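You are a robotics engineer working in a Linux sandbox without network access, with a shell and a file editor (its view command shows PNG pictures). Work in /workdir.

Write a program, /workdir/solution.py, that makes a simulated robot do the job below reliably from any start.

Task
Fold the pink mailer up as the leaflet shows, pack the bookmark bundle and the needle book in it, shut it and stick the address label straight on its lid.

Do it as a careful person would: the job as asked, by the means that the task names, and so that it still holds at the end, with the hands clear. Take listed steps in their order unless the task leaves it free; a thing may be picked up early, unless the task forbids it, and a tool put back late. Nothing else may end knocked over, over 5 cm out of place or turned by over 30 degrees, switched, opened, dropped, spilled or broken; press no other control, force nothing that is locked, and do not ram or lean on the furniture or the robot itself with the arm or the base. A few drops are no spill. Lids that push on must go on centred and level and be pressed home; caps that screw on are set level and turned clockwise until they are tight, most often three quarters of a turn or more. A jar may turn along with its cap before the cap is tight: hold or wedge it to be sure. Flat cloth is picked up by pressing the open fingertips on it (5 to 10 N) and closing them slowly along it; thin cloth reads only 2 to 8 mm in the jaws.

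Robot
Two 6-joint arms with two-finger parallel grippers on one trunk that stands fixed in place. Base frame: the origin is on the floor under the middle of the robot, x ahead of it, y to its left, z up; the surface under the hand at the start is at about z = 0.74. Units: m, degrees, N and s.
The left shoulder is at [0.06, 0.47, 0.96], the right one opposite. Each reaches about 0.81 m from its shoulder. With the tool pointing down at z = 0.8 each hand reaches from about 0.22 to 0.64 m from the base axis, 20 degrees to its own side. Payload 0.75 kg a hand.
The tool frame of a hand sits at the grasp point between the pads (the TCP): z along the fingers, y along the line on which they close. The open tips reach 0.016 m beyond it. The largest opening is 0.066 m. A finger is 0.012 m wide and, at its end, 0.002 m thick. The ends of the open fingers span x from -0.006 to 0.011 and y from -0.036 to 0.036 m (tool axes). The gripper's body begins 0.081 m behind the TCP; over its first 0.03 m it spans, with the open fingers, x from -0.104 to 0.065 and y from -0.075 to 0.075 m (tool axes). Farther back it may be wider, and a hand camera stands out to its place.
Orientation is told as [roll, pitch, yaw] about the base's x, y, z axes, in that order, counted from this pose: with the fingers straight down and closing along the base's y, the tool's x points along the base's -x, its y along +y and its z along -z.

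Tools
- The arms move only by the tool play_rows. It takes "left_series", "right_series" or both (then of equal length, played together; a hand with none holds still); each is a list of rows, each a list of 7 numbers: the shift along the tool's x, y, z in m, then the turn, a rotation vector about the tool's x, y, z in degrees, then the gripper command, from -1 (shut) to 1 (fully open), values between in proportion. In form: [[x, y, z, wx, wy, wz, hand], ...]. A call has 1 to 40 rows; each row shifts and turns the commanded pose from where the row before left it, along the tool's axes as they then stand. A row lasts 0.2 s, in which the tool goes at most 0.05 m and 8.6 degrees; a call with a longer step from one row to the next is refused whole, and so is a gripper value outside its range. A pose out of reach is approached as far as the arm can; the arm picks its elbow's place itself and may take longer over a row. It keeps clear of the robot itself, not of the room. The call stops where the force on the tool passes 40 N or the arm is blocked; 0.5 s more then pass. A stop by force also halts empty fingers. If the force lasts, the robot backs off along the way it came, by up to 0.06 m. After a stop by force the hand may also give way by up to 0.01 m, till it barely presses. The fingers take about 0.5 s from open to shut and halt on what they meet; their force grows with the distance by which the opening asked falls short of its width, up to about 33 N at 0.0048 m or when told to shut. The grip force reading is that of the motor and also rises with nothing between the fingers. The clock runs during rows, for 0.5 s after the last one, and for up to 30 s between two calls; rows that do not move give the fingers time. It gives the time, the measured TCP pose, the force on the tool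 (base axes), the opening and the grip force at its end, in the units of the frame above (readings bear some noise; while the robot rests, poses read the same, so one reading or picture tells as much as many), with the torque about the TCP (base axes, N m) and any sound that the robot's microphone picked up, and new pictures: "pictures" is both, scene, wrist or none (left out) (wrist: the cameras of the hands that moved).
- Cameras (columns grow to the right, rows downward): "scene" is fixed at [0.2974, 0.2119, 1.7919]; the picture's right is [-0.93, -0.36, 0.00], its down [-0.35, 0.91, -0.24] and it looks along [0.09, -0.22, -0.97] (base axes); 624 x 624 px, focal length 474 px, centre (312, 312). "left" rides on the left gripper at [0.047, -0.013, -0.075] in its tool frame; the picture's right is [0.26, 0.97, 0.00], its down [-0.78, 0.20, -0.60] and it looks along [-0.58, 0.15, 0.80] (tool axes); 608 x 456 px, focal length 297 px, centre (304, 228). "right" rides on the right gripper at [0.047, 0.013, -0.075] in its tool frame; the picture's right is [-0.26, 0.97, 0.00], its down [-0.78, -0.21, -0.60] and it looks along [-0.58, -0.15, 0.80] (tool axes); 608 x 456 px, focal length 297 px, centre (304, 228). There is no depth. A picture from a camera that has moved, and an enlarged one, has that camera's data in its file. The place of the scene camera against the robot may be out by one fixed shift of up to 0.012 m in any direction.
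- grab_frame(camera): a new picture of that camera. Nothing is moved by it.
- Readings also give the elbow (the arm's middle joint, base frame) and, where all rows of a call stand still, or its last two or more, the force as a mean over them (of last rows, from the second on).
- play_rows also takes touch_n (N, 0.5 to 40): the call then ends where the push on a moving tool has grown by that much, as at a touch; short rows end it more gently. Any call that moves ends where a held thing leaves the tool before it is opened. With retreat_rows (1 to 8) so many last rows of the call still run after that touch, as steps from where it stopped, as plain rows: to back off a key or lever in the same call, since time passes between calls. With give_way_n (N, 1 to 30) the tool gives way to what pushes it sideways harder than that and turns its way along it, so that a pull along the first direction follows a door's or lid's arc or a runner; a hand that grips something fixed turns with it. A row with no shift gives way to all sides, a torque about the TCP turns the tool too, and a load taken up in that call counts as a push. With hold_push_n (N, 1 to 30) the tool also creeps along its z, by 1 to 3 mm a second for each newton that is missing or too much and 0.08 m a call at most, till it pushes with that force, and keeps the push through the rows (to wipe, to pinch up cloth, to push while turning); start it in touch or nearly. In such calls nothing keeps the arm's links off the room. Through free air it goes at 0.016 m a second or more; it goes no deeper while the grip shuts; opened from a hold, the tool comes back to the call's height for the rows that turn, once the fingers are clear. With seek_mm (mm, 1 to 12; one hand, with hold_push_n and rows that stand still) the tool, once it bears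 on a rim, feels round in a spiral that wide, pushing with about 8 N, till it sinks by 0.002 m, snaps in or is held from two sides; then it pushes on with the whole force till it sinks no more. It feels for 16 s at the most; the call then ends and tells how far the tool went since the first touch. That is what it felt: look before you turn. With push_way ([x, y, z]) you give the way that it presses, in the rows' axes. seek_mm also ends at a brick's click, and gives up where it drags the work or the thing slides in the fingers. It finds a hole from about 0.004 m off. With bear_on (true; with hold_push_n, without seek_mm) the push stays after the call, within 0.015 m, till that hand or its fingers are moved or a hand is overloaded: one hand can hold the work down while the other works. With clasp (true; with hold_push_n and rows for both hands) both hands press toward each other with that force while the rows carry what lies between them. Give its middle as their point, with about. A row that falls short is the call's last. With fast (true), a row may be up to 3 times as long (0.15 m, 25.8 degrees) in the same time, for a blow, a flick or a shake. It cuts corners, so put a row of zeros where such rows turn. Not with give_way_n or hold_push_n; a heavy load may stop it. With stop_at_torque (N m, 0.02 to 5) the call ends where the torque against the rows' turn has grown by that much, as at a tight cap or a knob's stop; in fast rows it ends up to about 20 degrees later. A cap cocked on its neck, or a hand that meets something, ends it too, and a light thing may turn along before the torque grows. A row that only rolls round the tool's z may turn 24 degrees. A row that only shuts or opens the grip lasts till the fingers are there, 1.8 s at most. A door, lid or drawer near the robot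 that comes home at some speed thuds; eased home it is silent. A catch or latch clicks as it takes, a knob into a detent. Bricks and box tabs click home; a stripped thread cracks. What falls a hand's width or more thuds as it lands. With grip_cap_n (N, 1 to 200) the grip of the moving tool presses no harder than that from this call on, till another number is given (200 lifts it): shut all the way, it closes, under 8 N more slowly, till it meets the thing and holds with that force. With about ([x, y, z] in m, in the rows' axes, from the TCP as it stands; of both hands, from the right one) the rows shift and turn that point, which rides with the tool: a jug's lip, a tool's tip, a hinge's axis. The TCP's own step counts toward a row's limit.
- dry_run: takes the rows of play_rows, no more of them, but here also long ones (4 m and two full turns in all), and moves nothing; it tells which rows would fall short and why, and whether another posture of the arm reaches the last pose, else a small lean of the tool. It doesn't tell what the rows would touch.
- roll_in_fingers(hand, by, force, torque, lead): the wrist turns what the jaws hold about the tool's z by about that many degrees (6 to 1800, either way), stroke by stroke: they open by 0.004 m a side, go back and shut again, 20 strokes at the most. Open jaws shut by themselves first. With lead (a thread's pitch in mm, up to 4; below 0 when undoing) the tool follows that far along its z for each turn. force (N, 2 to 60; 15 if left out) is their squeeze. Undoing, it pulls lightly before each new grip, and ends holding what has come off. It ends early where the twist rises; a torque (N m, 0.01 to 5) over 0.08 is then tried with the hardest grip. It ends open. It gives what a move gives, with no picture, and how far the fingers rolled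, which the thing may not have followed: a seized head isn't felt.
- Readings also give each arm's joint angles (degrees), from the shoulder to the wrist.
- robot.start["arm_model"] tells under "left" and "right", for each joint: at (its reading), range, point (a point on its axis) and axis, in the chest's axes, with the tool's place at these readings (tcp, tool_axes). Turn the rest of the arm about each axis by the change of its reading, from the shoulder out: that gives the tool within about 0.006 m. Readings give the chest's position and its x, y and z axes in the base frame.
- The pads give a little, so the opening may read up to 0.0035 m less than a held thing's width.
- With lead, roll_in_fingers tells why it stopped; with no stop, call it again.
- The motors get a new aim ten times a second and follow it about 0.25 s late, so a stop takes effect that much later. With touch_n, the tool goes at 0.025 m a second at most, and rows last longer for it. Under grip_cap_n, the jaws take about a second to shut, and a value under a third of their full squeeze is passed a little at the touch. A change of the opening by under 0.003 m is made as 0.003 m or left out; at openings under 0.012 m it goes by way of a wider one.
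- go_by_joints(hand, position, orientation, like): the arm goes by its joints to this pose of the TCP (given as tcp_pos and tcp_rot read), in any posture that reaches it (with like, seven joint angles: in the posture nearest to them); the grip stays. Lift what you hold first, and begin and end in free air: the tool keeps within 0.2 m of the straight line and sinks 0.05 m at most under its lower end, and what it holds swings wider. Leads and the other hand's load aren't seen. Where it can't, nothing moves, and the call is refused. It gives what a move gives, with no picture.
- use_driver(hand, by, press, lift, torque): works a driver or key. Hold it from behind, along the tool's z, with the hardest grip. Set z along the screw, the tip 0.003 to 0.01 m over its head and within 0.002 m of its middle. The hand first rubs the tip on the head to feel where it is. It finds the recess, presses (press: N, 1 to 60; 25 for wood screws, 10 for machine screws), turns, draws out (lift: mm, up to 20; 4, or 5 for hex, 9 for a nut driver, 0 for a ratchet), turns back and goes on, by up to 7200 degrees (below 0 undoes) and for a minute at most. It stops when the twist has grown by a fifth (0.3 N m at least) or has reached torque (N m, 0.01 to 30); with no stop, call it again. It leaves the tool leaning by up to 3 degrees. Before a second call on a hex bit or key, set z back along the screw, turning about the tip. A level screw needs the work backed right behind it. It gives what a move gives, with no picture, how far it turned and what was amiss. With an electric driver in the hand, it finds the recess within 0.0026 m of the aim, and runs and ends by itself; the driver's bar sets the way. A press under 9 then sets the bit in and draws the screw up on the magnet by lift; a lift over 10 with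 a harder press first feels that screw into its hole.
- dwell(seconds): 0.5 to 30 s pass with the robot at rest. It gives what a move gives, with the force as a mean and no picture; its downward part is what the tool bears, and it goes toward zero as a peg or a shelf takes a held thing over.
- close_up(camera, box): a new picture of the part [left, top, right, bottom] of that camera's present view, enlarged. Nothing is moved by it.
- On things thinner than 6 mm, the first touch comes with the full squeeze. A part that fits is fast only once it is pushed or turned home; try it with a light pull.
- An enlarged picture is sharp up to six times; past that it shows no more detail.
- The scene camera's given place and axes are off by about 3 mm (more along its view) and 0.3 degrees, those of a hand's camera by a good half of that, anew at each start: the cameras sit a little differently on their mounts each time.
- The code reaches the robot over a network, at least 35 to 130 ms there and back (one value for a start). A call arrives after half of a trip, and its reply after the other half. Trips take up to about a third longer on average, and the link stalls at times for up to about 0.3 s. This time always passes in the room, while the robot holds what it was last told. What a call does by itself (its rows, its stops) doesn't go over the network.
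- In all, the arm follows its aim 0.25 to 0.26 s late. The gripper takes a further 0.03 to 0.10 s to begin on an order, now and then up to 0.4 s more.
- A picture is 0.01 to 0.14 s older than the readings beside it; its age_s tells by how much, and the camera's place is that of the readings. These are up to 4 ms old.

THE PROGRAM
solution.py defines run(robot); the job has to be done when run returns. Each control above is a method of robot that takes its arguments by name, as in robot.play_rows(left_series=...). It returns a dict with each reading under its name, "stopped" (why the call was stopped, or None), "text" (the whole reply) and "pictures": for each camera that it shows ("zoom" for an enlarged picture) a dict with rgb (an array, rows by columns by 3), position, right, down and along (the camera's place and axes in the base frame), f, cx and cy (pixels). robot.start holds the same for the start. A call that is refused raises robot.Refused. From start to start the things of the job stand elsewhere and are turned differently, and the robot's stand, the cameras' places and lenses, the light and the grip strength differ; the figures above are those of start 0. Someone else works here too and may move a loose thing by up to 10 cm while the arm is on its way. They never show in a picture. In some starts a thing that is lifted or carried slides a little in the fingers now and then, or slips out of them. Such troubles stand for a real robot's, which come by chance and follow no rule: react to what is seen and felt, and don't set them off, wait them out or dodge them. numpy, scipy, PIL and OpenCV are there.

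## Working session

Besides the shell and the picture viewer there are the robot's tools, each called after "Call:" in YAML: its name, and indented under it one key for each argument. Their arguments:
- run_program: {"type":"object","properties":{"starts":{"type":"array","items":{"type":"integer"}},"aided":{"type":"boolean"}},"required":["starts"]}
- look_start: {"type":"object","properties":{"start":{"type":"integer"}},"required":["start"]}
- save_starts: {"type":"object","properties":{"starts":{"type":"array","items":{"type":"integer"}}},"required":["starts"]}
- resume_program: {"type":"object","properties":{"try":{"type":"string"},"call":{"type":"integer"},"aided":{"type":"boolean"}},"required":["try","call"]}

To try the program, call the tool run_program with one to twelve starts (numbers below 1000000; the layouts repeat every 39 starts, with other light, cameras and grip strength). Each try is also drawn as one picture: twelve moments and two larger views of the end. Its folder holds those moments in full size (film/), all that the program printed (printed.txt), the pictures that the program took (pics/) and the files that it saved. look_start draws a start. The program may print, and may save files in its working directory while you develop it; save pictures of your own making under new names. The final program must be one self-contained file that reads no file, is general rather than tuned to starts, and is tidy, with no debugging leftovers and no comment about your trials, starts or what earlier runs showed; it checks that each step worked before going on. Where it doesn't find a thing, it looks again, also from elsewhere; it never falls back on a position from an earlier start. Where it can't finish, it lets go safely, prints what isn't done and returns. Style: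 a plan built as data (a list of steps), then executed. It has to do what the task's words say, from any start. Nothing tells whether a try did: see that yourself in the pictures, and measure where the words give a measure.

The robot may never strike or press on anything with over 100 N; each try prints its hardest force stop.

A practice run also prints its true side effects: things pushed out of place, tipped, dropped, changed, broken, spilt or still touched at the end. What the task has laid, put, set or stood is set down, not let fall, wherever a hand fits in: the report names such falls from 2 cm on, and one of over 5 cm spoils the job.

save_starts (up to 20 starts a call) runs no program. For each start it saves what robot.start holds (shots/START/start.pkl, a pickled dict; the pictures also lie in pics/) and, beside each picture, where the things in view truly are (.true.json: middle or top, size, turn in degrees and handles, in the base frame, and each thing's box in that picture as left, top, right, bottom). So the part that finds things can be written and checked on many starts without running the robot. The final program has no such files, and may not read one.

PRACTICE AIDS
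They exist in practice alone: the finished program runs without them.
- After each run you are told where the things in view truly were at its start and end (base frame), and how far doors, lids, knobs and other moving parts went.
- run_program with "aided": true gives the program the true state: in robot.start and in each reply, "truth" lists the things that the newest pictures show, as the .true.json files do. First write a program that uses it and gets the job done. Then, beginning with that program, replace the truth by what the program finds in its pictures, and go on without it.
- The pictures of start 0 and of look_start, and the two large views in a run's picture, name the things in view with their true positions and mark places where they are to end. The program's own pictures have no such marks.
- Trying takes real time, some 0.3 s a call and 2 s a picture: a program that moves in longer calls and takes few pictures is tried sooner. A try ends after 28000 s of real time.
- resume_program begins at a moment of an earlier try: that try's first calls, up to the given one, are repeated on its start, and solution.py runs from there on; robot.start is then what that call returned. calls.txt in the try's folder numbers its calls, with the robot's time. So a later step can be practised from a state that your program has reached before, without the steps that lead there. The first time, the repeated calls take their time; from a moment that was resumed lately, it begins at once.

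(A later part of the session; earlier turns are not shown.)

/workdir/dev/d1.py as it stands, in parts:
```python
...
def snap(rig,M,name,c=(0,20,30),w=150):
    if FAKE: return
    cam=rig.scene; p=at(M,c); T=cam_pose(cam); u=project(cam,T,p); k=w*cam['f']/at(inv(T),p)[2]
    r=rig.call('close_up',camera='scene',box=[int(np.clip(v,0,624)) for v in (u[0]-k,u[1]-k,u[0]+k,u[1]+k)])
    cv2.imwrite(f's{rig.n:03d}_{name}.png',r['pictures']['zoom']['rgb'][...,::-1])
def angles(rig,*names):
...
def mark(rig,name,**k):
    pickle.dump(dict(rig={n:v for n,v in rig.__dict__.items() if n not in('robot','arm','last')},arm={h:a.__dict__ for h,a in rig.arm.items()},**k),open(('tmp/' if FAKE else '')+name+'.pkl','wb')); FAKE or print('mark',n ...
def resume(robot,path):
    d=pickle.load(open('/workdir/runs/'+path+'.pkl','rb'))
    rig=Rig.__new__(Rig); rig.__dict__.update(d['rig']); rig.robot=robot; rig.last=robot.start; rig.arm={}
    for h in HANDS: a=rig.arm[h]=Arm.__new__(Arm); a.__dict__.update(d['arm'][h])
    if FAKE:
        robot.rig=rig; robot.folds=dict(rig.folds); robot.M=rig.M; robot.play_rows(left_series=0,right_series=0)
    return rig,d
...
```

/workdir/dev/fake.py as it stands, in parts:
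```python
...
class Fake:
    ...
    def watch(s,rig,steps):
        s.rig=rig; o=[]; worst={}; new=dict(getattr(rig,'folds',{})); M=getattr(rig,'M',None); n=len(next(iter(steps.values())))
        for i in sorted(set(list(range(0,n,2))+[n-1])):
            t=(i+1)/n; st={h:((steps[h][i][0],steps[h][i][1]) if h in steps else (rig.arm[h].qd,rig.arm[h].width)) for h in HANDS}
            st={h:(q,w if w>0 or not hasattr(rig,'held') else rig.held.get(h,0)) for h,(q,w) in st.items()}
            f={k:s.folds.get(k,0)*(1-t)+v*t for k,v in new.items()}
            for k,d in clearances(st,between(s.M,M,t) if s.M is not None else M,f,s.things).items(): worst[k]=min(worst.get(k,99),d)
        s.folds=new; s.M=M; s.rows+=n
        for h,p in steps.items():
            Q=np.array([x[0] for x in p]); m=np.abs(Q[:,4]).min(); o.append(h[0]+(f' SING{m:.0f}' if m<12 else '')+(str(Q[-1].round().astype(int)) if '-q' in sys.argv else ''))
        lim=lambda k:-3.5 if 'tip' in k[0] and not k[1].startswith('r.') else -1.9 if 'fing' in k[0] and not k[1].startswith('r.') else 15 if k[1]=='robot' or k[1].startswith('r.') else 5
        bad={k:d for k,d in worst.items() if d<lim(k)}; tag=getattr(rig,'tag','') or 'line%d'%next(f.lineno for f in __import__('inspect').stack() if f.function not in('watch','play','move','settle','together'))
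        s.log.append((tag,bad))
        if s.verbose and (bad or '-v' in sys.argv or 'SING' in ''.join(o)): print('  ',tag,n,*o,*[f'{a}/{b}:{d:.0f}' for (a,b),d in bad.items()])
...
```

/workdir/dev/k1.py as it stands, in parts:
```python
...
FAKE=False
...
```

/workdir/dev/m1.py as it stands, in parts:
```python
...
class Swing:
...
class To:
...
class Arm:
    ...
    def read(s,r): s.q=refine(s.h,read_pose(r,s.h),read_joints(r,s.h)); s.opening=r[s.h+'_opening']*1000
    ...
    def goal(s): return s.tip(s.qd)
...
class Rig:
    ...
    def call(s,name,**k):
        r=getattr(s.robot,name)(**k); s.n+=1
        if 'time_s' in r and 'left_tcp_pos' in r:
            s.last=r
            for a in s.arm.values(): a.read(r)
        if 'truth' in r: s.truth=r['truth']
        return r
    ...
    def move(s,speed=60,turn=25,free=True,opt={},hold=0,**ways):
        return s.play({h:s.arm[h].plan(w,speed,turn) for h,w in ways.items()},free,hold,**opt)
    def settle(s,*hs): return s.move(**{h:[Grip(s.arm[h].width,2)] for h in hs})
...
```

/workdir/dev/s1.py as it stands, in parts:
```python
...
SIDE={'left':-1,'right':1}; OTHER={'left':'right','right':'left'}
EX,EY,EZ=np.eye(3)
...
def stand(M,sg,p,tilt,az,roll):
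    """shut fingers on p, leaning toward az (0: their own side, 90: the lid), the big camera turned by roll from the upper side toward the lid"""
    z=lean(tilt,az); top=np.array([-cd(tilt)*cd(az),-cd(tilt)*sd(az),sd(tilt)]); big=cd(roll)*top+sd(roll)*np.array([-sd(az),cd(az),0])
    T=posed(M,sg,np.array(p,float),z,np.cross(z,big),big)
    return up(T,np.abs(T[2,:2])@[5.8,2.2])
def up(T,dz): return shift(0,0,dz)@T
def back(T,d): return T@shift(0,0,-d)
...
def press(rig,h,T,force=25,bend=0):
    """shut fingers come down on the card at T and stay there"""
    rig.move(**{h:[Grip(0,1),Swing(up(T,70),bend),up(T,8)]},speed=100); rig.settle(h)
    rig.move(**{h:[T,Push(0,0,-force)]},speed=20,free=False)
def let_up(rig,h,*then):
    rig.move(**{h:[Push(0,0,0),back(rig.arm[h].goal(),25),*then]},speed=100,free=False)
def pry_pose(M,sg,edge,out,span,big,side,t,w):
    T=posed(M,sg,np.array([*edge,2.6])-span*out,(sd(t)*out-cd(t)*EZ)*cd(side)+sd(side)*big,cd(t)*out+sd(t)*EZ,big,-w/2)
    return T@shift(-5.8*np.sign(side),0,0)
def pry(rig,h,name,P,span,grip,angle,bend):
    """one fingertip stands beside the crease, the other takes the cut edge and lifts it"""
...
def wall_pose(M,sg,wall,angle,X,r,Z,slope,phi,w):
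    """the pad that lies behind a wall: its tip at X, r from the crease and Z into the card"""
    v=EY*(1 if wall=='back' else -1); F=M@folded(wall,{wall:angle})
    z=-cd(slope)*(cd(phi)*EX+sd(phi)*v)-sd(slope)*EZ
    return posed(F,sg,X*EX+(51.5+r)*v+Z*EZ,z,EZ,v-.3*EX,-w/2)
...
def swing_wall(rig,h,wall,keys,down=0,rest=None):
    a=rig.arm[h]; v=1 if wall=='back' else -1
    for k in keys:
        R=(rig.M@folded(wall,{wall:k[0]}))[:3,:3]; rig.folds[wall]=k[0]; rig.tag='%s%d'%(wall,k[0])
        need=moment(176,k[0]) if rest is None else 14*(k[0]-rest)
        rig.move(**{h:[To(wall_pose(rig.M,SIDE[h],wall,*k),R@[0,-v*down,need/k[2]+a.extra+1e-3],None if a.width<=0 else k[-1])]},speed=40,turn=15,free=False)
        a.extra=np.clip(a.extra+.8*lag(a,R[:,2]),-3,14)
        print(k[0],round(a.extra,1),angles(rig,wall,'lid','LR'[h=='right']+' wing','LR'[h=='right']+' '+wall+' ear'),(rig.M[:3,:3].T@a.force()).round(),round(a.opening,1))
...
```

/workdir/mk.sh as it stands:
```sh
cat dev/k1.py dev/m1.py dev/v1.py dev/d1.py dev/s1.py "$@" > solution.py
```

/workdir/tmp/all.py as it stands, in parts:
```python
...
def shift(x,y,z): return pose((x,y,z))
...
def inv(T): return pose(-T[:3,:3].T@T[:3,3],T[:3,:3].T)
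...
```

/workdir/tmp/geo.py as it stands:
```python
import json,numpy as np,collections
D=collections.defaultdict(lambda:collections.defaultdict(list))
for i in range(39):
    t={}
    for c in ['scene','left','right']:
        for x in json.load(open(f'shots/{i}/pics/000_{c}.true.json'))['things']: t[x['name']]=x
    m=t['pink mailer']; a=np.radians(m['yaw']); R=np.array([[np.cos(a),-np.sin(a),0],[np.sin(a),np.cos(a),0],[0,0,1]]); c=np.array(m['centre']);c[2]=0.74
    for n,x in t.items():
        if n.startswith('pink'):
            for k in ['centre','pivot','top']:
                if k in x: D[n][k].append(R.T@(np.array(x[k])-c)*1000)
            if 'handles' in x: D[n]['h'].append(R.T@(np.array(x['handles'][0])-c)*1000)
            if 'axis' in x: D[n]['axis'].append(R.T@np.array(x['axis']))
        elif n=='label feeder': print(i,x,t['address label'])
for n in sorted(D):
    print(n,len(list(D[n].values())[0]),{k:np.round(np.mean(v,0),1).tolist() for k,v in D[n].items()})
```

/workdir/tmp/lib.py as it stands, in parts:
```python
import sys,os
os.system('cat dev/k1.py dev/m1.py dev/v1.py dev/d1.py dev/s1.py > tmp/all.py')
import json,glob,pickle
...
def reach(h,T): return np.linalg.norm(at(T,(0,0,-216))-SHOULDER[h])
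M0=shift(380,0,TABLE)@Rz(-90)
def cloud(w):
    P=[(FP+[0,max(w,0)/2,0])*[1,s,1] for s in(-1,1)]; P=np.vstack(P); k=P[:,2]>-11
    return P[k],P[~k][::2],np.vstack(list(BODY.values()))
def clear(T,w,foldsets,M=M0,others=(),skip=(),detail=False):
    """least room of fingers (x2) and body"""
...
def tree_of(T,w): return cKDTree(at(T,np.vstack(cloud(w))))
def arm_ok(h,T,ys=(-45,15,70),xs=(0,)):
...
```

View /workdir/tmp/leaf.png

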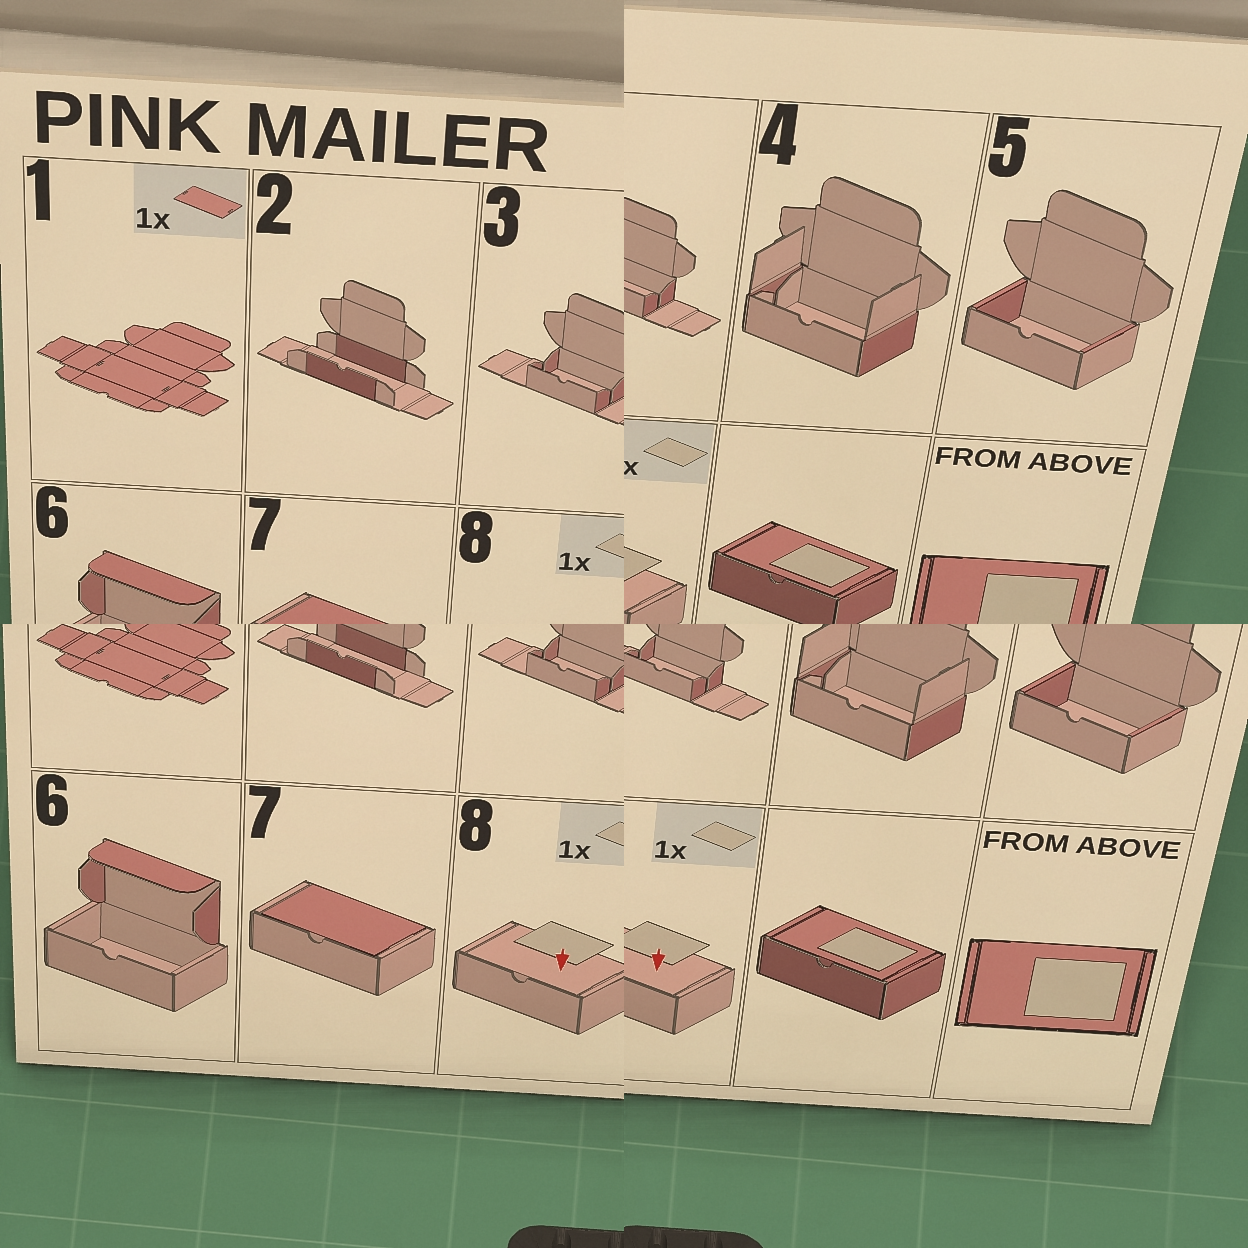

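```bash
cd /workdir
cat > tmp/h2.py <<'E'
exec(open('tmp/lib.py').read())
B={'back':80,'lid':-20}
keys=[(0,140,28,2,42,0,66),(2,72,46,3,38,0,66),(15,72,48,-2,28,0,66),(30,72,48,0,14,10,50),(45,72,48,0,4,20,30),(60,72,48,0,0,25,20),(90,72,48,0,-4,30,20),(115,72,48,0,-12,30,26),(140,72,48,0,-22,30,30)]
for k in keys:
    T=wall_pose(M0,-1,'front',*k); print(k,arm_ok('left',T),round(reach('left',T)),clear(T,k[-1],[dict(B,front=k[0])],detail=True))
oth=[tree_of(wall_pose(M0,-1,'front',*k),k[-1]) for k in keys[1::2]+keys[-1:]]
res=[]
for X,Y in[(20,20),(45,20),(20,28)]:
  for tilt in(25,35,45):
    for az in(10,-10,-25):
      for roll in range(-180,180,30):
        T=stand(M0,1,(X,Y,3),tilt,az,roll); m,b=arm_ok('right',T)
        if m<3: continue
        c=clear(T,0,[dict(B,front=140),dict(B,front=100)],others=oth); res.append((round(c[0]),c[1],X,Y,tilt,az,roll,round(m),b))
for r in sorted(res,reverse=True)[:12]: print(r)
E
time python3 tmp/h2.py
```

```text
(0, 140, 28, 2, 42, 0, 66) (24.146553150529144, 1) 311 {'robot': 8}
(2, 72, 46, 3, 38, 0, 66) (23.531735014702903, 1) 342 {'robot': -7, 'f.front': 11, 'f.L front ear': 14}
(15, 72, 48, -2, 28, 0, 66) (29.33550934220856, 1) 349 {'table': 8, 'robot': 8, 'f.front': -3, 'f.L front ear': 0}
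(30, 72, 48, 0, 14, 10, 50) (26.51139067285628, 1) 326 {'table': -2, 'robot': 8, 'f.front': -5, 'f.L front ear': -5}
(45, 72, 48, 0, 4, 20, 30) (27.53606114574935, -1) 304 {'table': 4, 'f.front': -1, 'f.L front ear': -1}
(60, 72, 48, 0, 0, 25, 20) (30.930072330105027, -1) 304 {'table': 14, 'f.front': 1, 'f.L front ear': 1}
(90, 72, 48, 0, -4, 30, 20) (31.681370406667895, -1) 342 {'f.front': 3, 'f.L front ear': 3}
(115, 72, 48, 0, -12, 30, 26) (29.899122057038817, 1) 376 {'f.front': 6, 'f.L front ear': 6}
(140, 72, 48, 0, -22, 30, 30) (25.441893437045202, 1) 411 {'f.front': 10, 'f.L front ear': 11, 'L wing': 4}
(5, 'R wing', 45, 20, 25, -25, -60, 9, 1)
(3, 'lid', 45, 20, 25, -25, 120, 9, 1)
(1, 'R front ear', 45, 20, 35, -10, 120, 13, 1)
(-1, 'lid', 20, 20, 25, -25, -30, 12, 1)
(-1, 'R wing', 45, 20, 25, -25, -30, 10, 1)
(-2, 'lid', 20, 20, 25, -25, -180, 10, 1)
(-2, 'R wing', 45, 20, 25, -25, -180, 9, 1)
(-2, 'R front ear', 20, 28, 25, -25, -60, 12, 1)
(-3, 'lid', 45, 20, 25, -25, 30, 10, 1)
(-3, 'lid', 20, 28, 25, -25, -120, 12, 1)
(-3, 'lid', 20, 20, 25, -25, 30, 12, 1)
(-3, 'lid', 20, 20, 25, -25, 0, 12, 1)
real	0m4.691s
user	0m4.630s
sys	0m0.093s
```

```bash
cd /workdir && cat > dev/s2.py <<'E'
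def relocate(rig):
    if not FAKE: angles(rig,'back'); rig.M=rig.trueM
FRONT=[(0,150,26,2,42,-15,66),(0,128,26,2,42,-15,66),(2,72,46,3,38,-20,66),(15,72,48,-2,30,-15,66),(30,72,48,0,18,0,50),(45,72,48,0,8,15,30),(60,72,48,0,0,25,20),(75,70,48,0,0,28,20),(90,70,48,0,-4,30,20),(105,70,48,0,-8,30,22),(118,70,48,0,-12,30,26),(130,70,48,0,-17,30,28),(139,70,48,0,-22,30,30),(139,70,48,0,-22,30,30)]
def front_wall(rig,h):
    o=OTHER[h]; sg=SIDE[h]; a=rig.arm[h]; M=rig.M; n='LR'[h=='right']
    rig.tag='hold'; let_up(rig,o); press(rig,o,stand(M,-sg,(45,20,3),25,-25,-60),25,1); relocate(rig); M=rig.M
    rig.tag='pry'; pry(rig,h,n+' front ear',lambda t,w:pry_pose(M,sg,(134.6,-77),EX,53,EY,0,t,w),53,6,26,0); relocate(rig); M=rig.M
    T=wall_pose(M,sg,'front',*FRONT[0])
    rig.tag='near'; rig.move(**{h:[Swing(up(T,50),1),up(T,6)]}); rig.settle(h); a.extra=0; mark(rig,'under')
    swing_wall(rig,h,'front',FRONT); snap(rig,rig.M,'f139',(0,0,50),170); mark(rig,'f139')
    rig.call('dwell',seconds=30); a.extra=0
    swing_wall(rig,h,'front',[(112,70,48,0,-10,30,26),(85,70,48,0,0,30,26)],0,85)
    rig.tag='out'; T=wall_pose(rig.M,sg,'front',79,70,48,0,0,30,26); rig.move(**{h:[To(T,(0,0,0),40),back(T,100)]},free=False); print(angles(rig)); mark(rig,'frontdone')
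E
echo 'cat dev/k1.py dev/m1.py dev/v1.py dev/d1.py dev/s1.py dev/s2.py "$@" > solution.py' > mk.sh
sed -i 's#dev/s1.py > tmp#dev/s1.py dev/s2.py > tmp#' tmp/lib.py
cat > dev/e17.py <<'E'
def run(robot):
    rig,_=resume(robot,'032_start24/backdone'); rig.folds.update(lid=-26,back=79)
    front_wall(rig,'left')
E
sh mk.sh dev/e17.py; python3 dev/fake.py 24 -q -v
```

```text
   hold 5 r[ 70  49  77 -46  44  -4]
   hold 13 r[ 55  44  84   3  29 -69]
   hold 2 r[ 55  44  84   3  29 -69]
   hold 5 r[ 55  45  84   3  28 -69] r.tip+/base:-4
   pry 25 l SING2[-48  29 111  -6  40 -41] l.fing-/L wing:-13 r.tip+/base:-4
   pry 2 l[-48  29 111  -6  40 -41] r.tip+/base:-4
   pry 5 l[-48  30 111  -6  38 -41] r.tip+/base:-4
   pry 9 l[-48  30 111  -6  38 -41] r.tip+/base:-4
   pry 12 l[-58  42  89  12  72 -60] r.tip+/base:-4 l.rail/r.D405:11 l.wrist/r.D405:-2
   pry 10 l[-58  37  89  11  77 -59] l.tip-/front:-5 r.tip+/base:-4 l.rail/r.D405:-4 l.D405/r.D405:14 l.wrist/r.D405:-2
   near 30 l[ -23   30  126  -77   52 -119] r.tip+/base:-4 l.rail/r.D405:-3 l.wrist/r.D405:14
   near 2 l[ -23   30  126  -77   52 -119] r.tip+/base:-4
   front0 1 l[ -23   31  126  -78   51 -118] r.tip+/base:-4
   front0 3 l[ -27   32  124  -80   50 -120] l.tip-/L front ear:-4 r.tip+/base:-4
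   front2 8 l[ -34   35  118  -83   54 -123] r.tip+/base:-4
   front15 6 l[ -29   41  115  -86   67 -129] r.tip+/base:-4
   front30 9 l[ -26   44  122 -103   73 -133] l.fing-/L front ear:-4 l.rail/table:-3 l.rail/L inner:2 r.tip+/base:-4
   front45 8 l[ -28   42  131 -122   72 -139] l.fing-/L front ear:-11 l.rail/table:-2 r.tip+/base:-4
   front60 6 l[ -32   37  136 -133   65 -151] l.fing-/L front ear:-13 r.tip+/base:-4Traceback (most recent call last):
  File "/workdir/dev/fake.py", line 38, in <module>
    f=Fake(int(sys.argv[1])); G['run'](f); print('rows',f.rows)
                              ~~~~~~~~^^^
  File "<string>", line 422, in run
  File "<string>", line 416, in front_wall
  File "<string>", line 365, in swing_wall
  File "<string>", line 170, in move
  File "<string>", line 122, in plan
OutOfReach: the left wrist cannot follow to [324. 123. 790.]
```

```bash
cd /workdir && python3 - <<'E'
s=open('dev/s2.py').read()
s=s.replace("(30,72,48,0,18,0,50),(45,72,48,0,8,15,30),(60,72,48,0,0,25,20)","(30,72,48,0,20,0,66),(45,72,48,0,10,15,50),(60,72,48,0,2,25,28)")
s=s.replace("""    rig.tag='hold'; let_up(rig,o); press(rig,o,stand(M,-sg,(45,20,3),25,-25,-60),25,1); relocate(rig); M=rig.M
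""","""    S=stand(M,-sg,(45,20,3),25,-25,-60); rig.tag='off'; let_up(rig,o,Swing(shift(0,-100*sg,90)@S,1)); relocate(rig); M=rig.M
""")
s=s.replace("53,6,26,0); relocate(rig); M=rig.M","53,6,26,1); relocate(rig); M=rig.M")
s=s.replace("[Swing(up(T,50),1),up(T,6)]});","[Swing(shift(0,-30*sg,60)@T,-1)]}); press(rig,o,stand(M,-sg,(45,20,3),25,-25,-60),25,1); rig.move(**{h:[up(T,6)]});")
open('dev/s2.py','w').write(s)
s=open('dev/fake.py').read()
s=s.replace("lim=lambda k:-3.5 if","lim=lambda k:-4.6 if")
open('dev/fake.py','w').write(s)
E
sh mk.sh dev/e17.py; python3 dev/fake.py 24 -q
```

```text
   pry 25 l SING2[-48  29 111  -6  40 -41] l.fing-/L wing:-13 l.fing-/r.fing-:12 l.rail/r.D405:-3 l.fore/r.D405:-2 l.rail/r.rail:-3 l.wrist/r.D405:-3 l.rail/r.fing-:-3 l.cam/r.D405:14 l.D405/r.D405:6 l.rail/r.fing+:2
   pry 2 l[-48  29 111  -6  40 -41] l.rail/r.fing+:6 l.wrist/r.D405:-3 l.fore/r.D405:-2
   pry 5 l[-48  30 111  -6  38 -41] l.rail/r.fing+:8 l.wrist/r.D405:-3 l.fore/r.D405:-2
   pry 9 l[-48  30 111  -6  38 -41] l.rail/r.fing+:9 l.wrist/r.D405:-2 l.fore/r.D405:-2
   pry 12 l[-58  42  89  12  72 -60] l.rail/r.fing+:10 l.D405/r.fing-:-4 l.wrist/r.D405:-4 l.fore/r.D405:-3 l.D405/r.tip-:-4 l.wrist/r.fing+:-4
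   pry 10 l[-58  37  89  11  77 -59] l.rail/r.fing+:-1 l.D405/r.tip-:-4 l.wrist/r.fing+:-4 l.fore/r.D405:-3 l.D405/r.fing+:-5 l.wrist/r.rail:-4 l.fore/r.wrist:-2 l.D405/r.fing-:-4 l.wrist/r.D405:-4
   near 31 l SING0[-18  19 129 112 -55  52] l.fing-/L wing:-3 l.fing+/L wing:-9 l.fing-/r.fing+:-5 l.rail/r.fing+:-4 l.D405/r.fing-:-4 l.wrist/r.wrist:-3 l.fore/r.D405:-4 l.wrist/r.fing-:-4 l.fing-/r.fing-:-3 l.D405/r.rail:-4 l.wrist/r.D405:-4 l.rail/r.fing-:-4 l.D405/r.D405:-2
   front2 8 l[-34  35 118  97 -52  57] l.fing-/L front ear:-3
   front15 6 l[-29  41 115  94 -65  51] l.fing-/L front ear:-2 l.rail/L inner:3
   front30 9 l[-26  42 121  79 -69  43] l.fing-/L front ear:-6 l.rail/table:3 l.rail/L inner:1
   front45 8 l[-28  40 129  62 -67  36] l.fing-/L front ear:-12 l.rail/table:4
   front60 6 l[-31  36 134  51 -60  25] l.fing-/L front ear:-14
   front75 5 l[-30  33 130  60 -54   3] l.fing-/L front ear:-12 r.rail/R front ear:4
   front90 5 l[-29  33 126  70 -51 -19] l.fing-/L front ear:-6 r.rail/R front ear:4
   front105 5 l[-27  35 120  79 -51 -39] l.fing-/L front ear:-4
   front118 4 l[-25  38 115  86 -52 -56] r.fing+/front:-8
   front130 4 l[-25  40 111  92 -53 -71] r.fing+/front:-10
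   front139 3 l[-25  41 108  96 -52 -82] r.fing+/front:-10
   front139 1 l[-25  41 108  96 -52 -82] r.fing+/front:-10
   front112 8 l[-26  37 117  83 -52 -49] r.fing+/front:-10
   front85 8 l[-28  33 125  72 -51 -16] l.fing-/L front ear:-4 r.rail/R front ear:4
   out 11 l[-14  19 137  83 -56 -12] l.fing-/L front ear:-9 r.rail/R front ear:4
rows 225
```

```bash
cd /workdir && sed -i 's/P\[~k\]\[::2\]/P[~k]/' tmp/lib.py && cat > tmp/h2.py <<'E'
exec(open('tmp/lib.py').read())
B={'back':80,'lid':-26}
T=stand(M0,1,(45,20,3),25,-25,-60); print(inv(M0)@T)
for f in (100,120,130,140): print(f,clear(T,0,[dict(B,front=f)],detail=True))
oth=[tree_of(wall_pose(M0,-1,'front',*k),k[-1]) for k in FRONT[2::3]+FRONT[-1:]]
res=[]
for X,Y in[(30,26),(50,26),(70,26),(70,15)]:
  for tilt in(20,30,40):
    for az in(10,-5,-20):
      for roll in range(-180,180,30):
        T=stand(M0,1,(X,Y,3),tilt,az,roll); m,b=arm_ok('right',T)
        if m<3: continue
        c=clear(T,0,[dict(B,front=f) for f in (140,120,90)],others=oth,skip=('R front ear','R wing','R back ear')); res.append((round(c[0]),c[1],X,Y,tilt,az,roll,round(m),b,T))
for r in sorted(res,reverse=True,key=lambda r:r[0])[:14]: print(r[:-1],clear(r[-1],0,[dict(B,front=f) for f in (140,120,90)],detail=True))
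E
time python3 tmp/h2.py
```

```text
[[ 0.777  0.5   -0.383 45.   ]
 [ 0.593 -0.785  0.179 20.   ]
 [-0.211 -0.366 -0.906  5.031]
 [ 0.     0.     0.     1.   ]]
100 {'front': 11, 'R front ear': 6, 'R wing': 7}
120 {'f.front': -6, 'R front ear': 15, 'R wing': 7}
130 {'f.front': -12, 'R wing': 7}
140 {'f.front': -12, 'R wing': 7}
(23, 'f.front', 70, 26, 40, -5, 0, 17, 1) {'R wing': -14}
(22, 'lid', 70, 26, 30, -5, -180, 18, 1) {'R wing': -13}
(22, 'table', 70, 26, 40, -5, 90, 17, 1) {'R front ear': 12, 'f.R back ear': 14, 'R wing': -3}
(21, 'f.back', 70, 26, 30, -5, 90, 19, 1) {'R wing': -13}
(21, 'f.front', 70, 26, 40, -5, -90, 17, -1) {'f.R front ear': 14, 'R back ear': 15, 'R wing': -7}
(21, 'f.front', 70, 15, 40, 10, 90, 20, 1) {'R back ear': 14, 'f.R back ear': 1, 'R wing': -14}
(16, 'front', 50, 26, 40, -5, 90, 17, 1) {'R front ear': 5, 'f.R front ear': 12, 'R back ear': 10, 'f.R back ear': 12, 'R wing': -14}
(16, 'front', 70, 26, 20, -20, 90, 17, 1) {'R front ear': 14, 'R wing': -10}
(15, 'table', 70, 26, 40, -5, -150, 17, 1) {'table': 15, 'f.R front ear': 4, 'f.R back ear': 11, 'R wing': 4}
(15, 'lid', 70, 26, 40, -5, -60, 17, -1) {'f.R front ear': 3, 'R wing': 10}
(15, 'table', 70, 26, 40, -5, 150, 17, 1) {'table': 15, 'f.R back ear': 2, 'R wing': -13}
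(15, 'f.front', 70, 26, 40, -20, 60, 4, 1) {'front': 15, 'f.front': 15, 'R front ear': 1, 'R wing': 5}
(15, 'f.back', 70, 15, 40, 10, 30, 21, 1) {'f.R front ear': 10, 'f.R back ear': 12, 'R wing': -2}
(14, 'front', 70, 26, 30, -20, 90, 8, 1) {'front': 14, 'R front ear': 6, 'f.R front ear': 8, 'R wing': 2}
real	0m9.422s
user	0m9.565s
sys	0m0.044s
```

```bash
cd /workdir && python3 - <<'E'
s=open('dev/s2.py').read()
a=s.index('FRONT='); b=s.index('\n',a)
s=s[:a]+"FRONT=[(0,150,26,2,42,-15,66),(0,128,26,2,42,-15,66),(2,72,46,3,38,-20,66),(15,72,48,-2,31,-15,66),(30,68,50,0,22,0,66),(45,55,51,0,10,20,50),(60,42,51,0,2,32,28),(75,35,51,0,0,35,20),(90,35,51,0,-4,35,20),(105,35,51,0,-8,35,22),(118,35,51,0,-14,35,24),(130,35,51,0,-20,35,26),(139,35,51,0,-25,35,28),(139,35,51,0,-25,35,28)]"+s[b:]
open('dev/s2.py','w').write(s)
E
cat > tmp/h2.py <<'E'
exec(open('tmp/lib.py').read())
B={'back':80,'lid':-26}
for k in FRONT[3:]:
    T=wall_pose(M0,-1,'front',*k); print(k[0],clear(T,k[-1],[dict(B,front=k[0])],detail=True))
oth=[tree_of(wall_pose(M0,-1,'front',*k),k[-1]) for k in FRONT[2::3]+FRONT[-1:]]
res=[]
for X,Y in[(55,20)]:
  for tilt in(25,32,40,47):
    for az in(15,5,-5,-15):
      for roll in range(-180,180,15):
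        T=stand(M0,1,(X,Y,3),tilt,az,roll); m,b=arm_ok('right',T)
        if m<3: continue
        c=clear(T,0,[dict(B,front=f) for f in (140,125,90)],others=oth,skip=('R wing',)); res.append((round(c[0]),c[1],X,Y,tilt,az,roll,round(m),b,T))
for r in sorted(res,reverse=True,key=lambda r:r[0])[:14]: print(r[:-1],clear(r[-1],0,[dict(B,front=f) for f in (140,125,90)],detail=True))
E
time python3 tmp/h2.py
```

```text
15 {'table': 6, 'f.front': -9, 'f.L front ear': -9}
30 {'table': 8, 'f.front': -10, 'f.L front ear': -10}
45 {'f.front': -8, 'L front ear': 13, 'f.L front ear': -10}
60 {'f.front': 0, 'L front ear': 11, 'f.L front ear': 12}
75 {'f.front': 1, 'L front ear': 9}
90 {'f.front': 3, 'L front ear': 8}
105 {'f.front': 4, 'L front ear': 9}
118 {'f.front': 7, 'L front ear': 10, 'L back ear': 15, 'L wing': 11}
130 {'f.front': 9, 'L front ear': 12, 'L back ear': 6, 'L wing': -6}
139 {'f.front': 11, 'L back ear': 4, 'L wing': -2}
139 {'f.front': 11, 'L back ear': 4, 'L wing': -2}
(15, 'f.R back ear', 55, 20, 32, 5, 105, 19, 1) {'R wing': -14}
(10, 'R back ear', 55, 20, 40, 5, -180, 20, 1) {'table': 13, 'lid': 11, 'R front ear': 14, 'R back ear': 10, 'f.R back ear': 10, 'R wing': -14}
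(10, 'R back ear', 55, 20, 40, 5, 15, 20, 1) {'f.front': 14, 'lid': 13, 'f.R front ear': 12, 'R back ear': 10, 'R wing': -14}
(10, 'f.R back ear', 55, 20, 40, 5, 105, 20, 1) {'f.back': 12, 'f.lid': 13, 'R front ear': 13, 'R back ear': 10, 'f.R back ear': 10, 'R wing': -12, 'f.R wing': 12}
(9, 'f.R front ear', 55, 20, 32, 5, -165, 20, 1) {'f.front': 11, 'lid': 12, 'f.R front ear': 9, 'R back ear': 15, 'R wing': -14}
(9, 'f.lid', 55, 20, 32, 5, 30, 20, 1) {'f.front': 10, 'f.back': 9, 'lid': 12, 'f.lid': 9, 'R back ear': 15, 'R wing': -14, 'f.R wing': 14}
(8, 'f.front', 55, 20, 25, -5, 105, 20, 1) {'f.front': 8, 'f.R front ear': 12, 'R wing': -13}
(8, 'f.R front ear', 55, 20, 32, -5, 105, 18, 1) {'f.front': 9, 'R front ear': 11, 'f.R front ear': 8, 'R wing': -13}
(7, 'lid', 55, 20, 25, 5, 105, 18, 1) {'lid': 7, 'R wing': -12}
(7, 'lid', 55, 20, 25, 5, 120, 18, 1) {'f.front': 13, 'f.back': 9, 'lid': 7, 'f.lid': 9, 'R wing': -14, 'f.R wing': 13}
(7, 'R front ear', 55, 20, 32, -5, 90, 18, 1) {'R front ear': 7, 'f.R front ear': 14, 'R wing': -14}
(7, 'R front ear', 55, 20, 40, -5, 75, 17, 1) {'lid': 13, 'R front ear': 7, 'R back ear': 11, 'f.R back ear': 14, 'R wing': -14}
(6, 'f.lid', 55, 20, 25, 15, 120, 16, 1) {'f.back': 6, 'lid': 9, 'f.lid': 6, 'f.R back ear': 12, 'R wing': -13, 'f.R wing': 8}
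(6, 'f.front', 55, 20, 25, -5, 30, 20, 1) {'f.front': 6, 'lid': 12, 'tuck': 12, 'R front ear': 14, 'R wing': -13}
real	0m10.281s
user	0m10.202s
sys	0m0.114s
```

```bash
cd /workdir && cat > tmp/h2.py <<'E'
exec(open('tmp/lib.py').read())
B={'back':80,'lid':-26}
oth=[tree_of(wall_pose(M0,-1,'front',*k),k[-1]) for k in FRONT[5::3]+FRONT[-1:]]
res=[]
for X,Y in[(60,22),(60,29),(45,29)]:
  for tilt in(35,42,49):
    for az in(5,-3,-11):
      for roll in (-165,-150,-135,-120,-105,-90,-75,-60,-45,-30,-15,60,75):
        T=stand(M0,1,(X,Y,3),tilt,az,roll); m,b=arm_ok('right',T)
        if m<3: continue
        c=clear(T,0,[dict(B,front=f) for f in (140,125,95)],others=oth); res.append((round(c[0]),c[1],X,Y,tilt,az,roll,round(m),b,T))
for r in sorted(res,reverse=True,key=lambda r:r[0])[:10]: print(r[:-1],clear(r[-1],0,[dict(B,front=f) for f in (140,125,95)],detail=True))
E
time python3 tmp/h2.py
```

```text
(4, 'R wing', 60, 22, 42, 5, -150, 21, 1) {'table': 9, 'f.back': 12, 'lid': 4, 'f.R front ear': 6, 'R back ear': 11, 'f.R back ear': 5, 'R wing': 4, 'f.R wing': 9}
(3, 'R wing', 60, 29, 49, -3, -75, 21, -1) {'table': 3, 'f.R front ear': 8, 'R back ear': 4, 'f.R back ear': 11, 'R wing': 3}
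(2, 'R back ear', 60, 22, 49, 5, -60, 20, -1) {'table': 6, 'lid': 12, 'f.R front ear': 3, 'R back ear': 2, 'f.R back ear': 3, 'R wing': 6}
(2, 'lid', 60, 29, 35, -3, -150, 20, 1) {'f.front': 11, 'f.back': 7, 'lid': 2, 'f.R front ear': 12, 'f.R back ear': 3, 'R wing': 2, 'f.R wing': 6}
(2, 'R wing', 60, 29, 42, -3, -165, 19, 1) {'table': 5, 'f.back': 10, 'R front ear': 14, 'f.R front ear': 9, 'R back ear': 14, 'f.R back ear': 9, 'R wing': 2, 'f.R wing': 13}
(2, 'R wing', 60, 29, 42, -3, -60, 19, -1) {'f.front': 15, 'f.back': 11, 'lid': 10, 'R front ear': 15, 'f.R front ear': 7, 'R back ear': 8, 'f.R back ear': 8, 'R wing': 2, 'f.R wing': 11}
(2, 'f.R front ear', 60, 29, 49, -3, -60, 21, -1) {'table': 6, 'f.back': 14, 'R front ear': 10, 'f.R front ear': 2, 'R back ear': 5, 'f.R back ear': 3, 'R wing': 9}
(1, 'f.R front ear', 60, 22, 35, -3, -150, 19, 1) {'f.front': 5, 'lid': 7, 'f.R front ear': 1, 'R wing': 7}
(1, 'f.front', 60, 22, 35, -3, -45, 19, 1) {'f.front': 1, 'lid': 1, 'R front ear': 14, 'f.R front ear': 10, 'R back ear': 13, 'f.R back ear': 14, 'R wing': 1}
(1, 'f.front', 60, 29, 35, -11, -150, 13, 1) {'f.front': 1, 'lid': 8, 'f.R front ear': 5, 'f.R back ear': 13, 'R wing': 4}
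real	0m8.456s
user	0m8.612s
sys	0m0.020s
```

```bash
cd /workdir && python3 - <<'E'
s=open('dev/s2.py').read()
s=s.replace("(45,20,3),25,-25,-60","(60,22,3),38,0,-150").replace("shift(0,-100*sg,90)@S","shift(-30,130*sg,90)@S").replace("-150),25,1)","-150),28,1)")
open('dev/s2.py','w').write(s)
E
sh mk.sh dev/e17.py; python3 dev/fake.py 24 | cut -c1-200
```

```text
   pry 25 l SING2 l.fing-/L wing:-13
   near 31 l SING0 l.fing-/L wing:-3 l.fing+/L wing:-9
   near 9 r r.rail/R wing:-3
   front2 8 l l.fing-/L front ear:-3
   front15 6 l l.rail/L inner:5
   front30 8 l l.fing-/L front ear:-3 l.rail/L inner:3
   front45 9 l l.fing-/L front ear:-12
   front60 7 l l.fing-/L front ear:-12
   front75 5 l l.fing-/front:-3 l.fing-/L front ear:-4
   front118 4 l l.rail/L wing:3
   front130 4 l l.rail/L wing:-6 r.fing-/R front ear:-5
   front139 3 l l.rail/L wing:-5 r.fing-/front:-3 r.fing-/R front ear:-6
   front139 1 l l.rail/L wing:-5 r.fing-/front:-3 r.fing-/R front ear:-5
   front112 8 l l.rail/L wing:1 r.fing-/R front ear:-5
   front85 8 l l.fing-/L front ear:-4
   out 11 l l.fing-/L front ear:-9
rows 256
```

```bash
cd /workdir && python3 - <<'E'
s=open('dev/s2.py').read()
s=s.replace("    rig.tag='pry';","    rig.move(**{h:[shift(-60,0,70)@a.goal()]},speed=120)\n    rig.tag='pry';")
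s=s.replace("[Swing(shift(0,-30*sg,60)@T,-1)]","[shift(-10,-60*sg,70)@a.goal(),Swing(shift(0,-60*sg,110)@T,-1),shift(0,-30*sg,60)@T]").replace("press(rig,o,stand(M,-sg,(60,22,3),38,0,-150),28,1); rig.move(**{h:[up(T,6)]});","press(rig,o,stand(M,-sg,(60,22,3),38,0,-150),28,1); relocate(rig); T=wall_pose(rig.M,sg,'front',*FRONT[0]); rig.move(**{h:[up(T,6)]});")
open('dev/s2.py','w').write(s)
E
sh mk.sh dev/e17.py; python3 dev/fake.py 24 | cut -c1-200 | head -4
```

```text
   pry 25 l SING2
   near 44 l SING1
   near 9 r r.rail/R wing:-3
   front2 8 l l.fing-/L front ear:-3
```

Call:
resume_program:
  try: "032_start24"
  call: 68
  aided: true

```text
start 24: the program crashed; ended at 159 s after 16 calls; force stops 1, the hardest at 48 N; side effects: none; picture: runs/033_start24/film.png
truly, at the start (base frame, m): pink mailer middle [0.38, 0.101, 0.741], turned -79.0 degrees; bookmark bundle middle [0.538, 0.422, 0.753], turned -84.0 degrees; pink mailer inside top [0.384, 0.102, 0.743], turned -79.0 degrees; needle book middle [0.433, 0.414, 0.753], turned -90.0 degrees; address label middle [0.429, -0.276, 0.815], turned -107.0 degrees; pink mailer right front ear middle [0.322, -0.022, 0.741], turned to -0.0 degrees (shut 90.0, open 0.0); pink mailer right outer wall middle [0.402, -0.017, 0.741], turned to -0.0 degrees (shut 90.0, open 0.0); pink mailer front wall middle [0.301, 0.086, 0.741], turned to 0.0 degrees (shut 90.0, open 0.0); pink mailer right wall top middle [0.409, -0.05, 0.741], turned to -0.0 degrees (shut 90.0, open 0.0); pink mailer right inner wall middle [0.414, -0.081, 0.741], turned to -0.0 degrees (shut 90.0, open 0.0); white order tray middle [0.483, 0.418, 0.746], turned -86.0 degrees; pink mailer left lid wing middle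 [0.519, 0.23, 0.741], turned to 0.0 degrees (shut 90.0, open 0.0); pink mailer left back ear middle [0.437, 0.224, 0.741], turned to 0.0 degrees (shut 90.0, open 0.0); pink mailer left inner wall middle [0.345, 0.283, 0.741], turned to -0.0 degrees (shut 90.0, open 0.0); pink mailer right back ear middle [0.479, 0.008, 0.741], turned to 0.0 degrees (shut 90.0, open 0.0); pink mailer left wall top middle [0.351, 0.252, 0.741], turned to -0.0 degrees (shut 90.0, open 0.0)
truly, at the end (base frame, m): pink mailer middle [0.347, -0.091, 0.752], turned -16.0 degrees; bookmark bundle middle [0.538, 0.422, 0.753], turned -84.0 degrees; pink mailer inside top [0.349, -0.087, 0.752], turned -16.0 degrees; needle book middle [0.433, 0.414, 0.753], turned -90.0 degrees; address label middle [0.429, -0.276, 0.815], turned -107.0 degrees; pink mailer left lid wing middle [0.287, 0.068, 0.791], turned to 0.0 degrees (shut 90.0, open 0.0); pink mailer front wall middle [0.326, -0.167, 0.768], turned to 0.2 degrees (shut 90.0, open 0.0); pink mailer left back ear middle [0.26, 0.005, 0.762], turned to -4.5 degrees (shut 90.0, open 0.0); pink mailer right front ear middle [0.432, -0.196, 0.767], turned to -0.4 degrees (shut 90.0, open 0.0); pink mailer left inner wall middle [0.169, -0.04, 0.755], turned to 0.7 degrees (shut 90.0, open 0.0); pink mailer left wall top middle [0.2, -0.049, 0.754], turned to 0.5 degrees (shut 90.0, open 0.0); pink mailer left outer wall middle [0.231, -0.058, 0.753], turned to 1.9 degrees (shut 90.0, open 0.0); pink mailer right outer wall middle [0.463, -0.124, 0.752], turned to 0.0 degrees (shut 90.0, open 0.0); pink mailer left front ear middle [0.221, -0.136, 0.772], turned to 12.2 degrees (shut 90.0, open 0.0); pink mailer back wall middle [0.366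, -0.025, 0.765], turned to 63.0 degrees (shut 90.0, open 0.0); pink mailer right wall top middle [0.495, -0.133, 0.752], turned to 0.1 degrees (shut 90.0, open 0.0)
truly, parts that move: pink mailer right front ear turns from 90 (shut) to 0 (open) degrees: -0 at the start, -0.4 to -0 on the way, -0.4 at the end; pink mailer right outer wall turns from 90 (shut) to 0 (open) degrees: -0 at the start, -0 to 0.1 on the way, 0 at the end; pink mailer front wall turns from 90 (shut) to 0 (open) degrees: 0 at the start, 0 to 0.3 on the way, 0.2 at the end; pink mailer right wall top turns from 90 (shut) to 0 (open) degrees: -0 at the start, -0 to 0.1 on the way, 0.1 at the end; pink mailer right inner wall turns from 90 (shut) to 0 (open) degrees: -0 at the start, -0 to -0 on the way, -0 at the end; pink mailer left lid wing turns from 90 (shut) to 0 (open) degrees: 0 at the start, -1.7 to 11.6 on the way, 0 at the end; pink mailer left back ear turns from 90 (shut) to 0 (open) degrees: 0 at the start, -11.1 to 4.9 on the way, -4.5 at the end; pink mailer left inner wall turns from 90 (shut) to 0 (open) degrees: -0 at the start, -0 to 0.7 on the way, 0.7 at the end
STOP 81 stopped in row 1 (left hand): the force on the tool passed its limit at 48 N (the readings are from after the stop); the commanded pose is now the measured one
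pry L front ear 40.3 0.0 LFE=12 @[349 -87 747]-18 LFE=12 @[349 -87 747]-18
84 ["left hand out of reach, approached as far as the arm can: row 20 (row 20: the arm would meet the robot's body; short by 0.019 m and 6.0 degrees)"]
STOP 84 stopped in row 20 (left hand): the arm was blocked (arm near the robot's body); the commanded pose is now the measured one
Traceback (most recent call last):
  File "solution.py", line 423, in run
    front_wall(rig,'left')
    ~~~~~~~~~~^^^^^^^^^^^^
  File "solution.py", line 416, in front_wall
    rig.tag='near'; rig.move(**{h:[shift(-10,-60*sg,70)@a.goal(),Swing(shift(0,-60*sg,110)@T,-1),shift(0,-30*sg,60)@T]}); press(rig,o,stand(M,-sg,(60,22,3),38,0,-150),28,1); relocate(rig); T=wall_pose(rig.M,sg,'front',*FRONT[0]); rig.move(**{h:[up(T,6)]}); rig.settle(h); a.extra=0; mark(rig,'under')
                                                                                                                          ~~~~~^^^^^^^^^^^^^^^^^^^^^^^^^^^^^^^^^^^^^^^^^^^^^
  File "solution.py", line 335, in press
    rig.move(**{h:[Grip(0,1),Swing(up(T,70),bend),up(T,8)]},speed=100); rig.settle(h)
    ~~~~~~~~^^^^^^^^^^^^^^^^^^^^^^^^^^^^^^^^^^^^^^^^^^^^^^^^^^^^^^^^^^
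  File "solution.py", line 170, in move
    return s.play({h:s.arm[h].plan(w,speed,turn) for h,w in ways.items()},free,hold,**opt)
                     ~~~~~~~~~~~~~^^^^^^^^^^^^^^
  File "solution.py", line 119, in plan
    nxt=s.solve(between(A,w.T,t+dt),q)
  File "solution.py", line 96, in solve
    if not qs: raise OutOfReach(f'the {s.h} hand cannot reach {T[:3,3].round()}')
               ^^^^^^^^^^^^^^^^^^^^^^^^^^^^^^^^^^^^^^^^^^^^^^^^^^^^^^^^^^^^^^^^^^
<run_path>.OutOfReach: the right hand cannot reach [413. -85. 755.]
```

View /workdir/runs/033_start24/film.png

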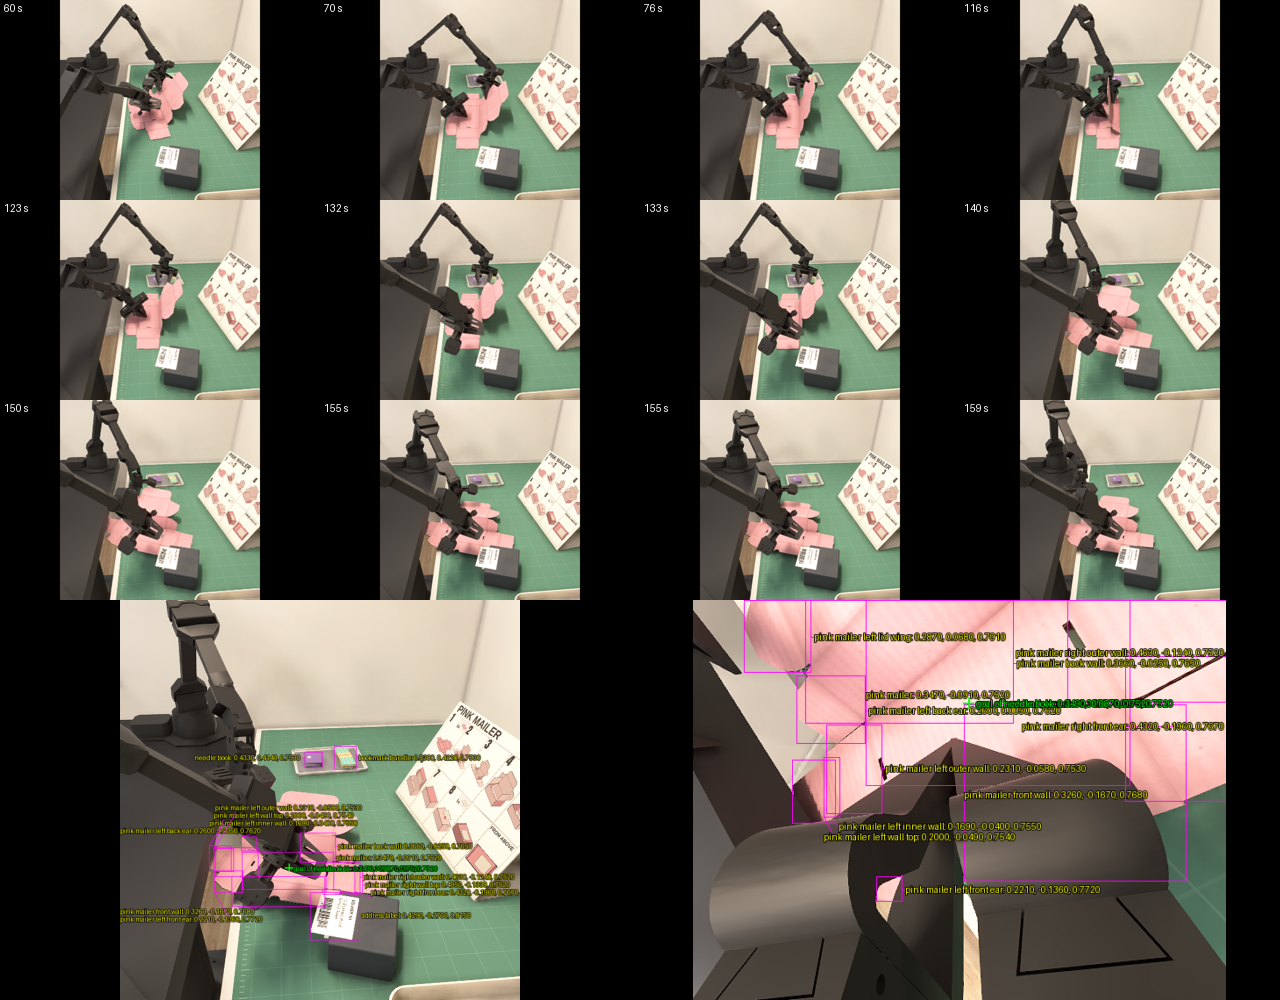

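```bash
cd /workdir && tail -18 runs/033_start24/calls.txt | cut -c1-220; ls runs/033_start24/film
```

```text
67 123.4 s grab_frame
68 123.4 s grab_frame
69 132.0 s play_rows
70 133.0 s play_rows
71 133.0 s grab_frame
72 133.1 s grab_frame
73 133.1 s grab_frame
74 134.5 s play_rows
75 140.1 s play_rows
76 141.0 s play_rows
77 142.6 s play_rows
78 149.8 s play_rows
79 152.7 s play_rows
80 152.8 s grab_frame
81 154.5 s play_rows
82 154.6 s grab_frame
83 154.8 s grab_frame
84 159.2 s play_rows
00_60s.png
01_70s.png
02_76s.png
03_116s.png
04_123s.png
05_132s.png
06_133s.png
07_140s.png
08_150s.png
09_155s.png
10_155s.png
11_159s.png
```

```bash
cd /workdir && python3 - <<'E'
import cv2,numpy as np
ims=[cv2.imread(f'runs/033_start24/film/{n}.png')[40:360,120:480] for n in('04_123s','06_133s','07_140s')]
cv2.imwrite('tmp/a.png',cv2.resize(np.hstack(ims),None,fx=1.4,fy=1.4,interpolation=cv2.INTER_CUBIC))
E
python3 dev/fake.py 24 -v -q | head -5
```

```text
   off 42 r[ 34  18 120  62  35 107]
   off 4 l[-10  23 113 103 -72 -59]
   pry 25 l SING2[-48  29 111  -6  40 -41]
   pry 2 l[-48  29 111  -6  40 -41]
   pry 5 l[-48  30 111  -6  38 -41]
```

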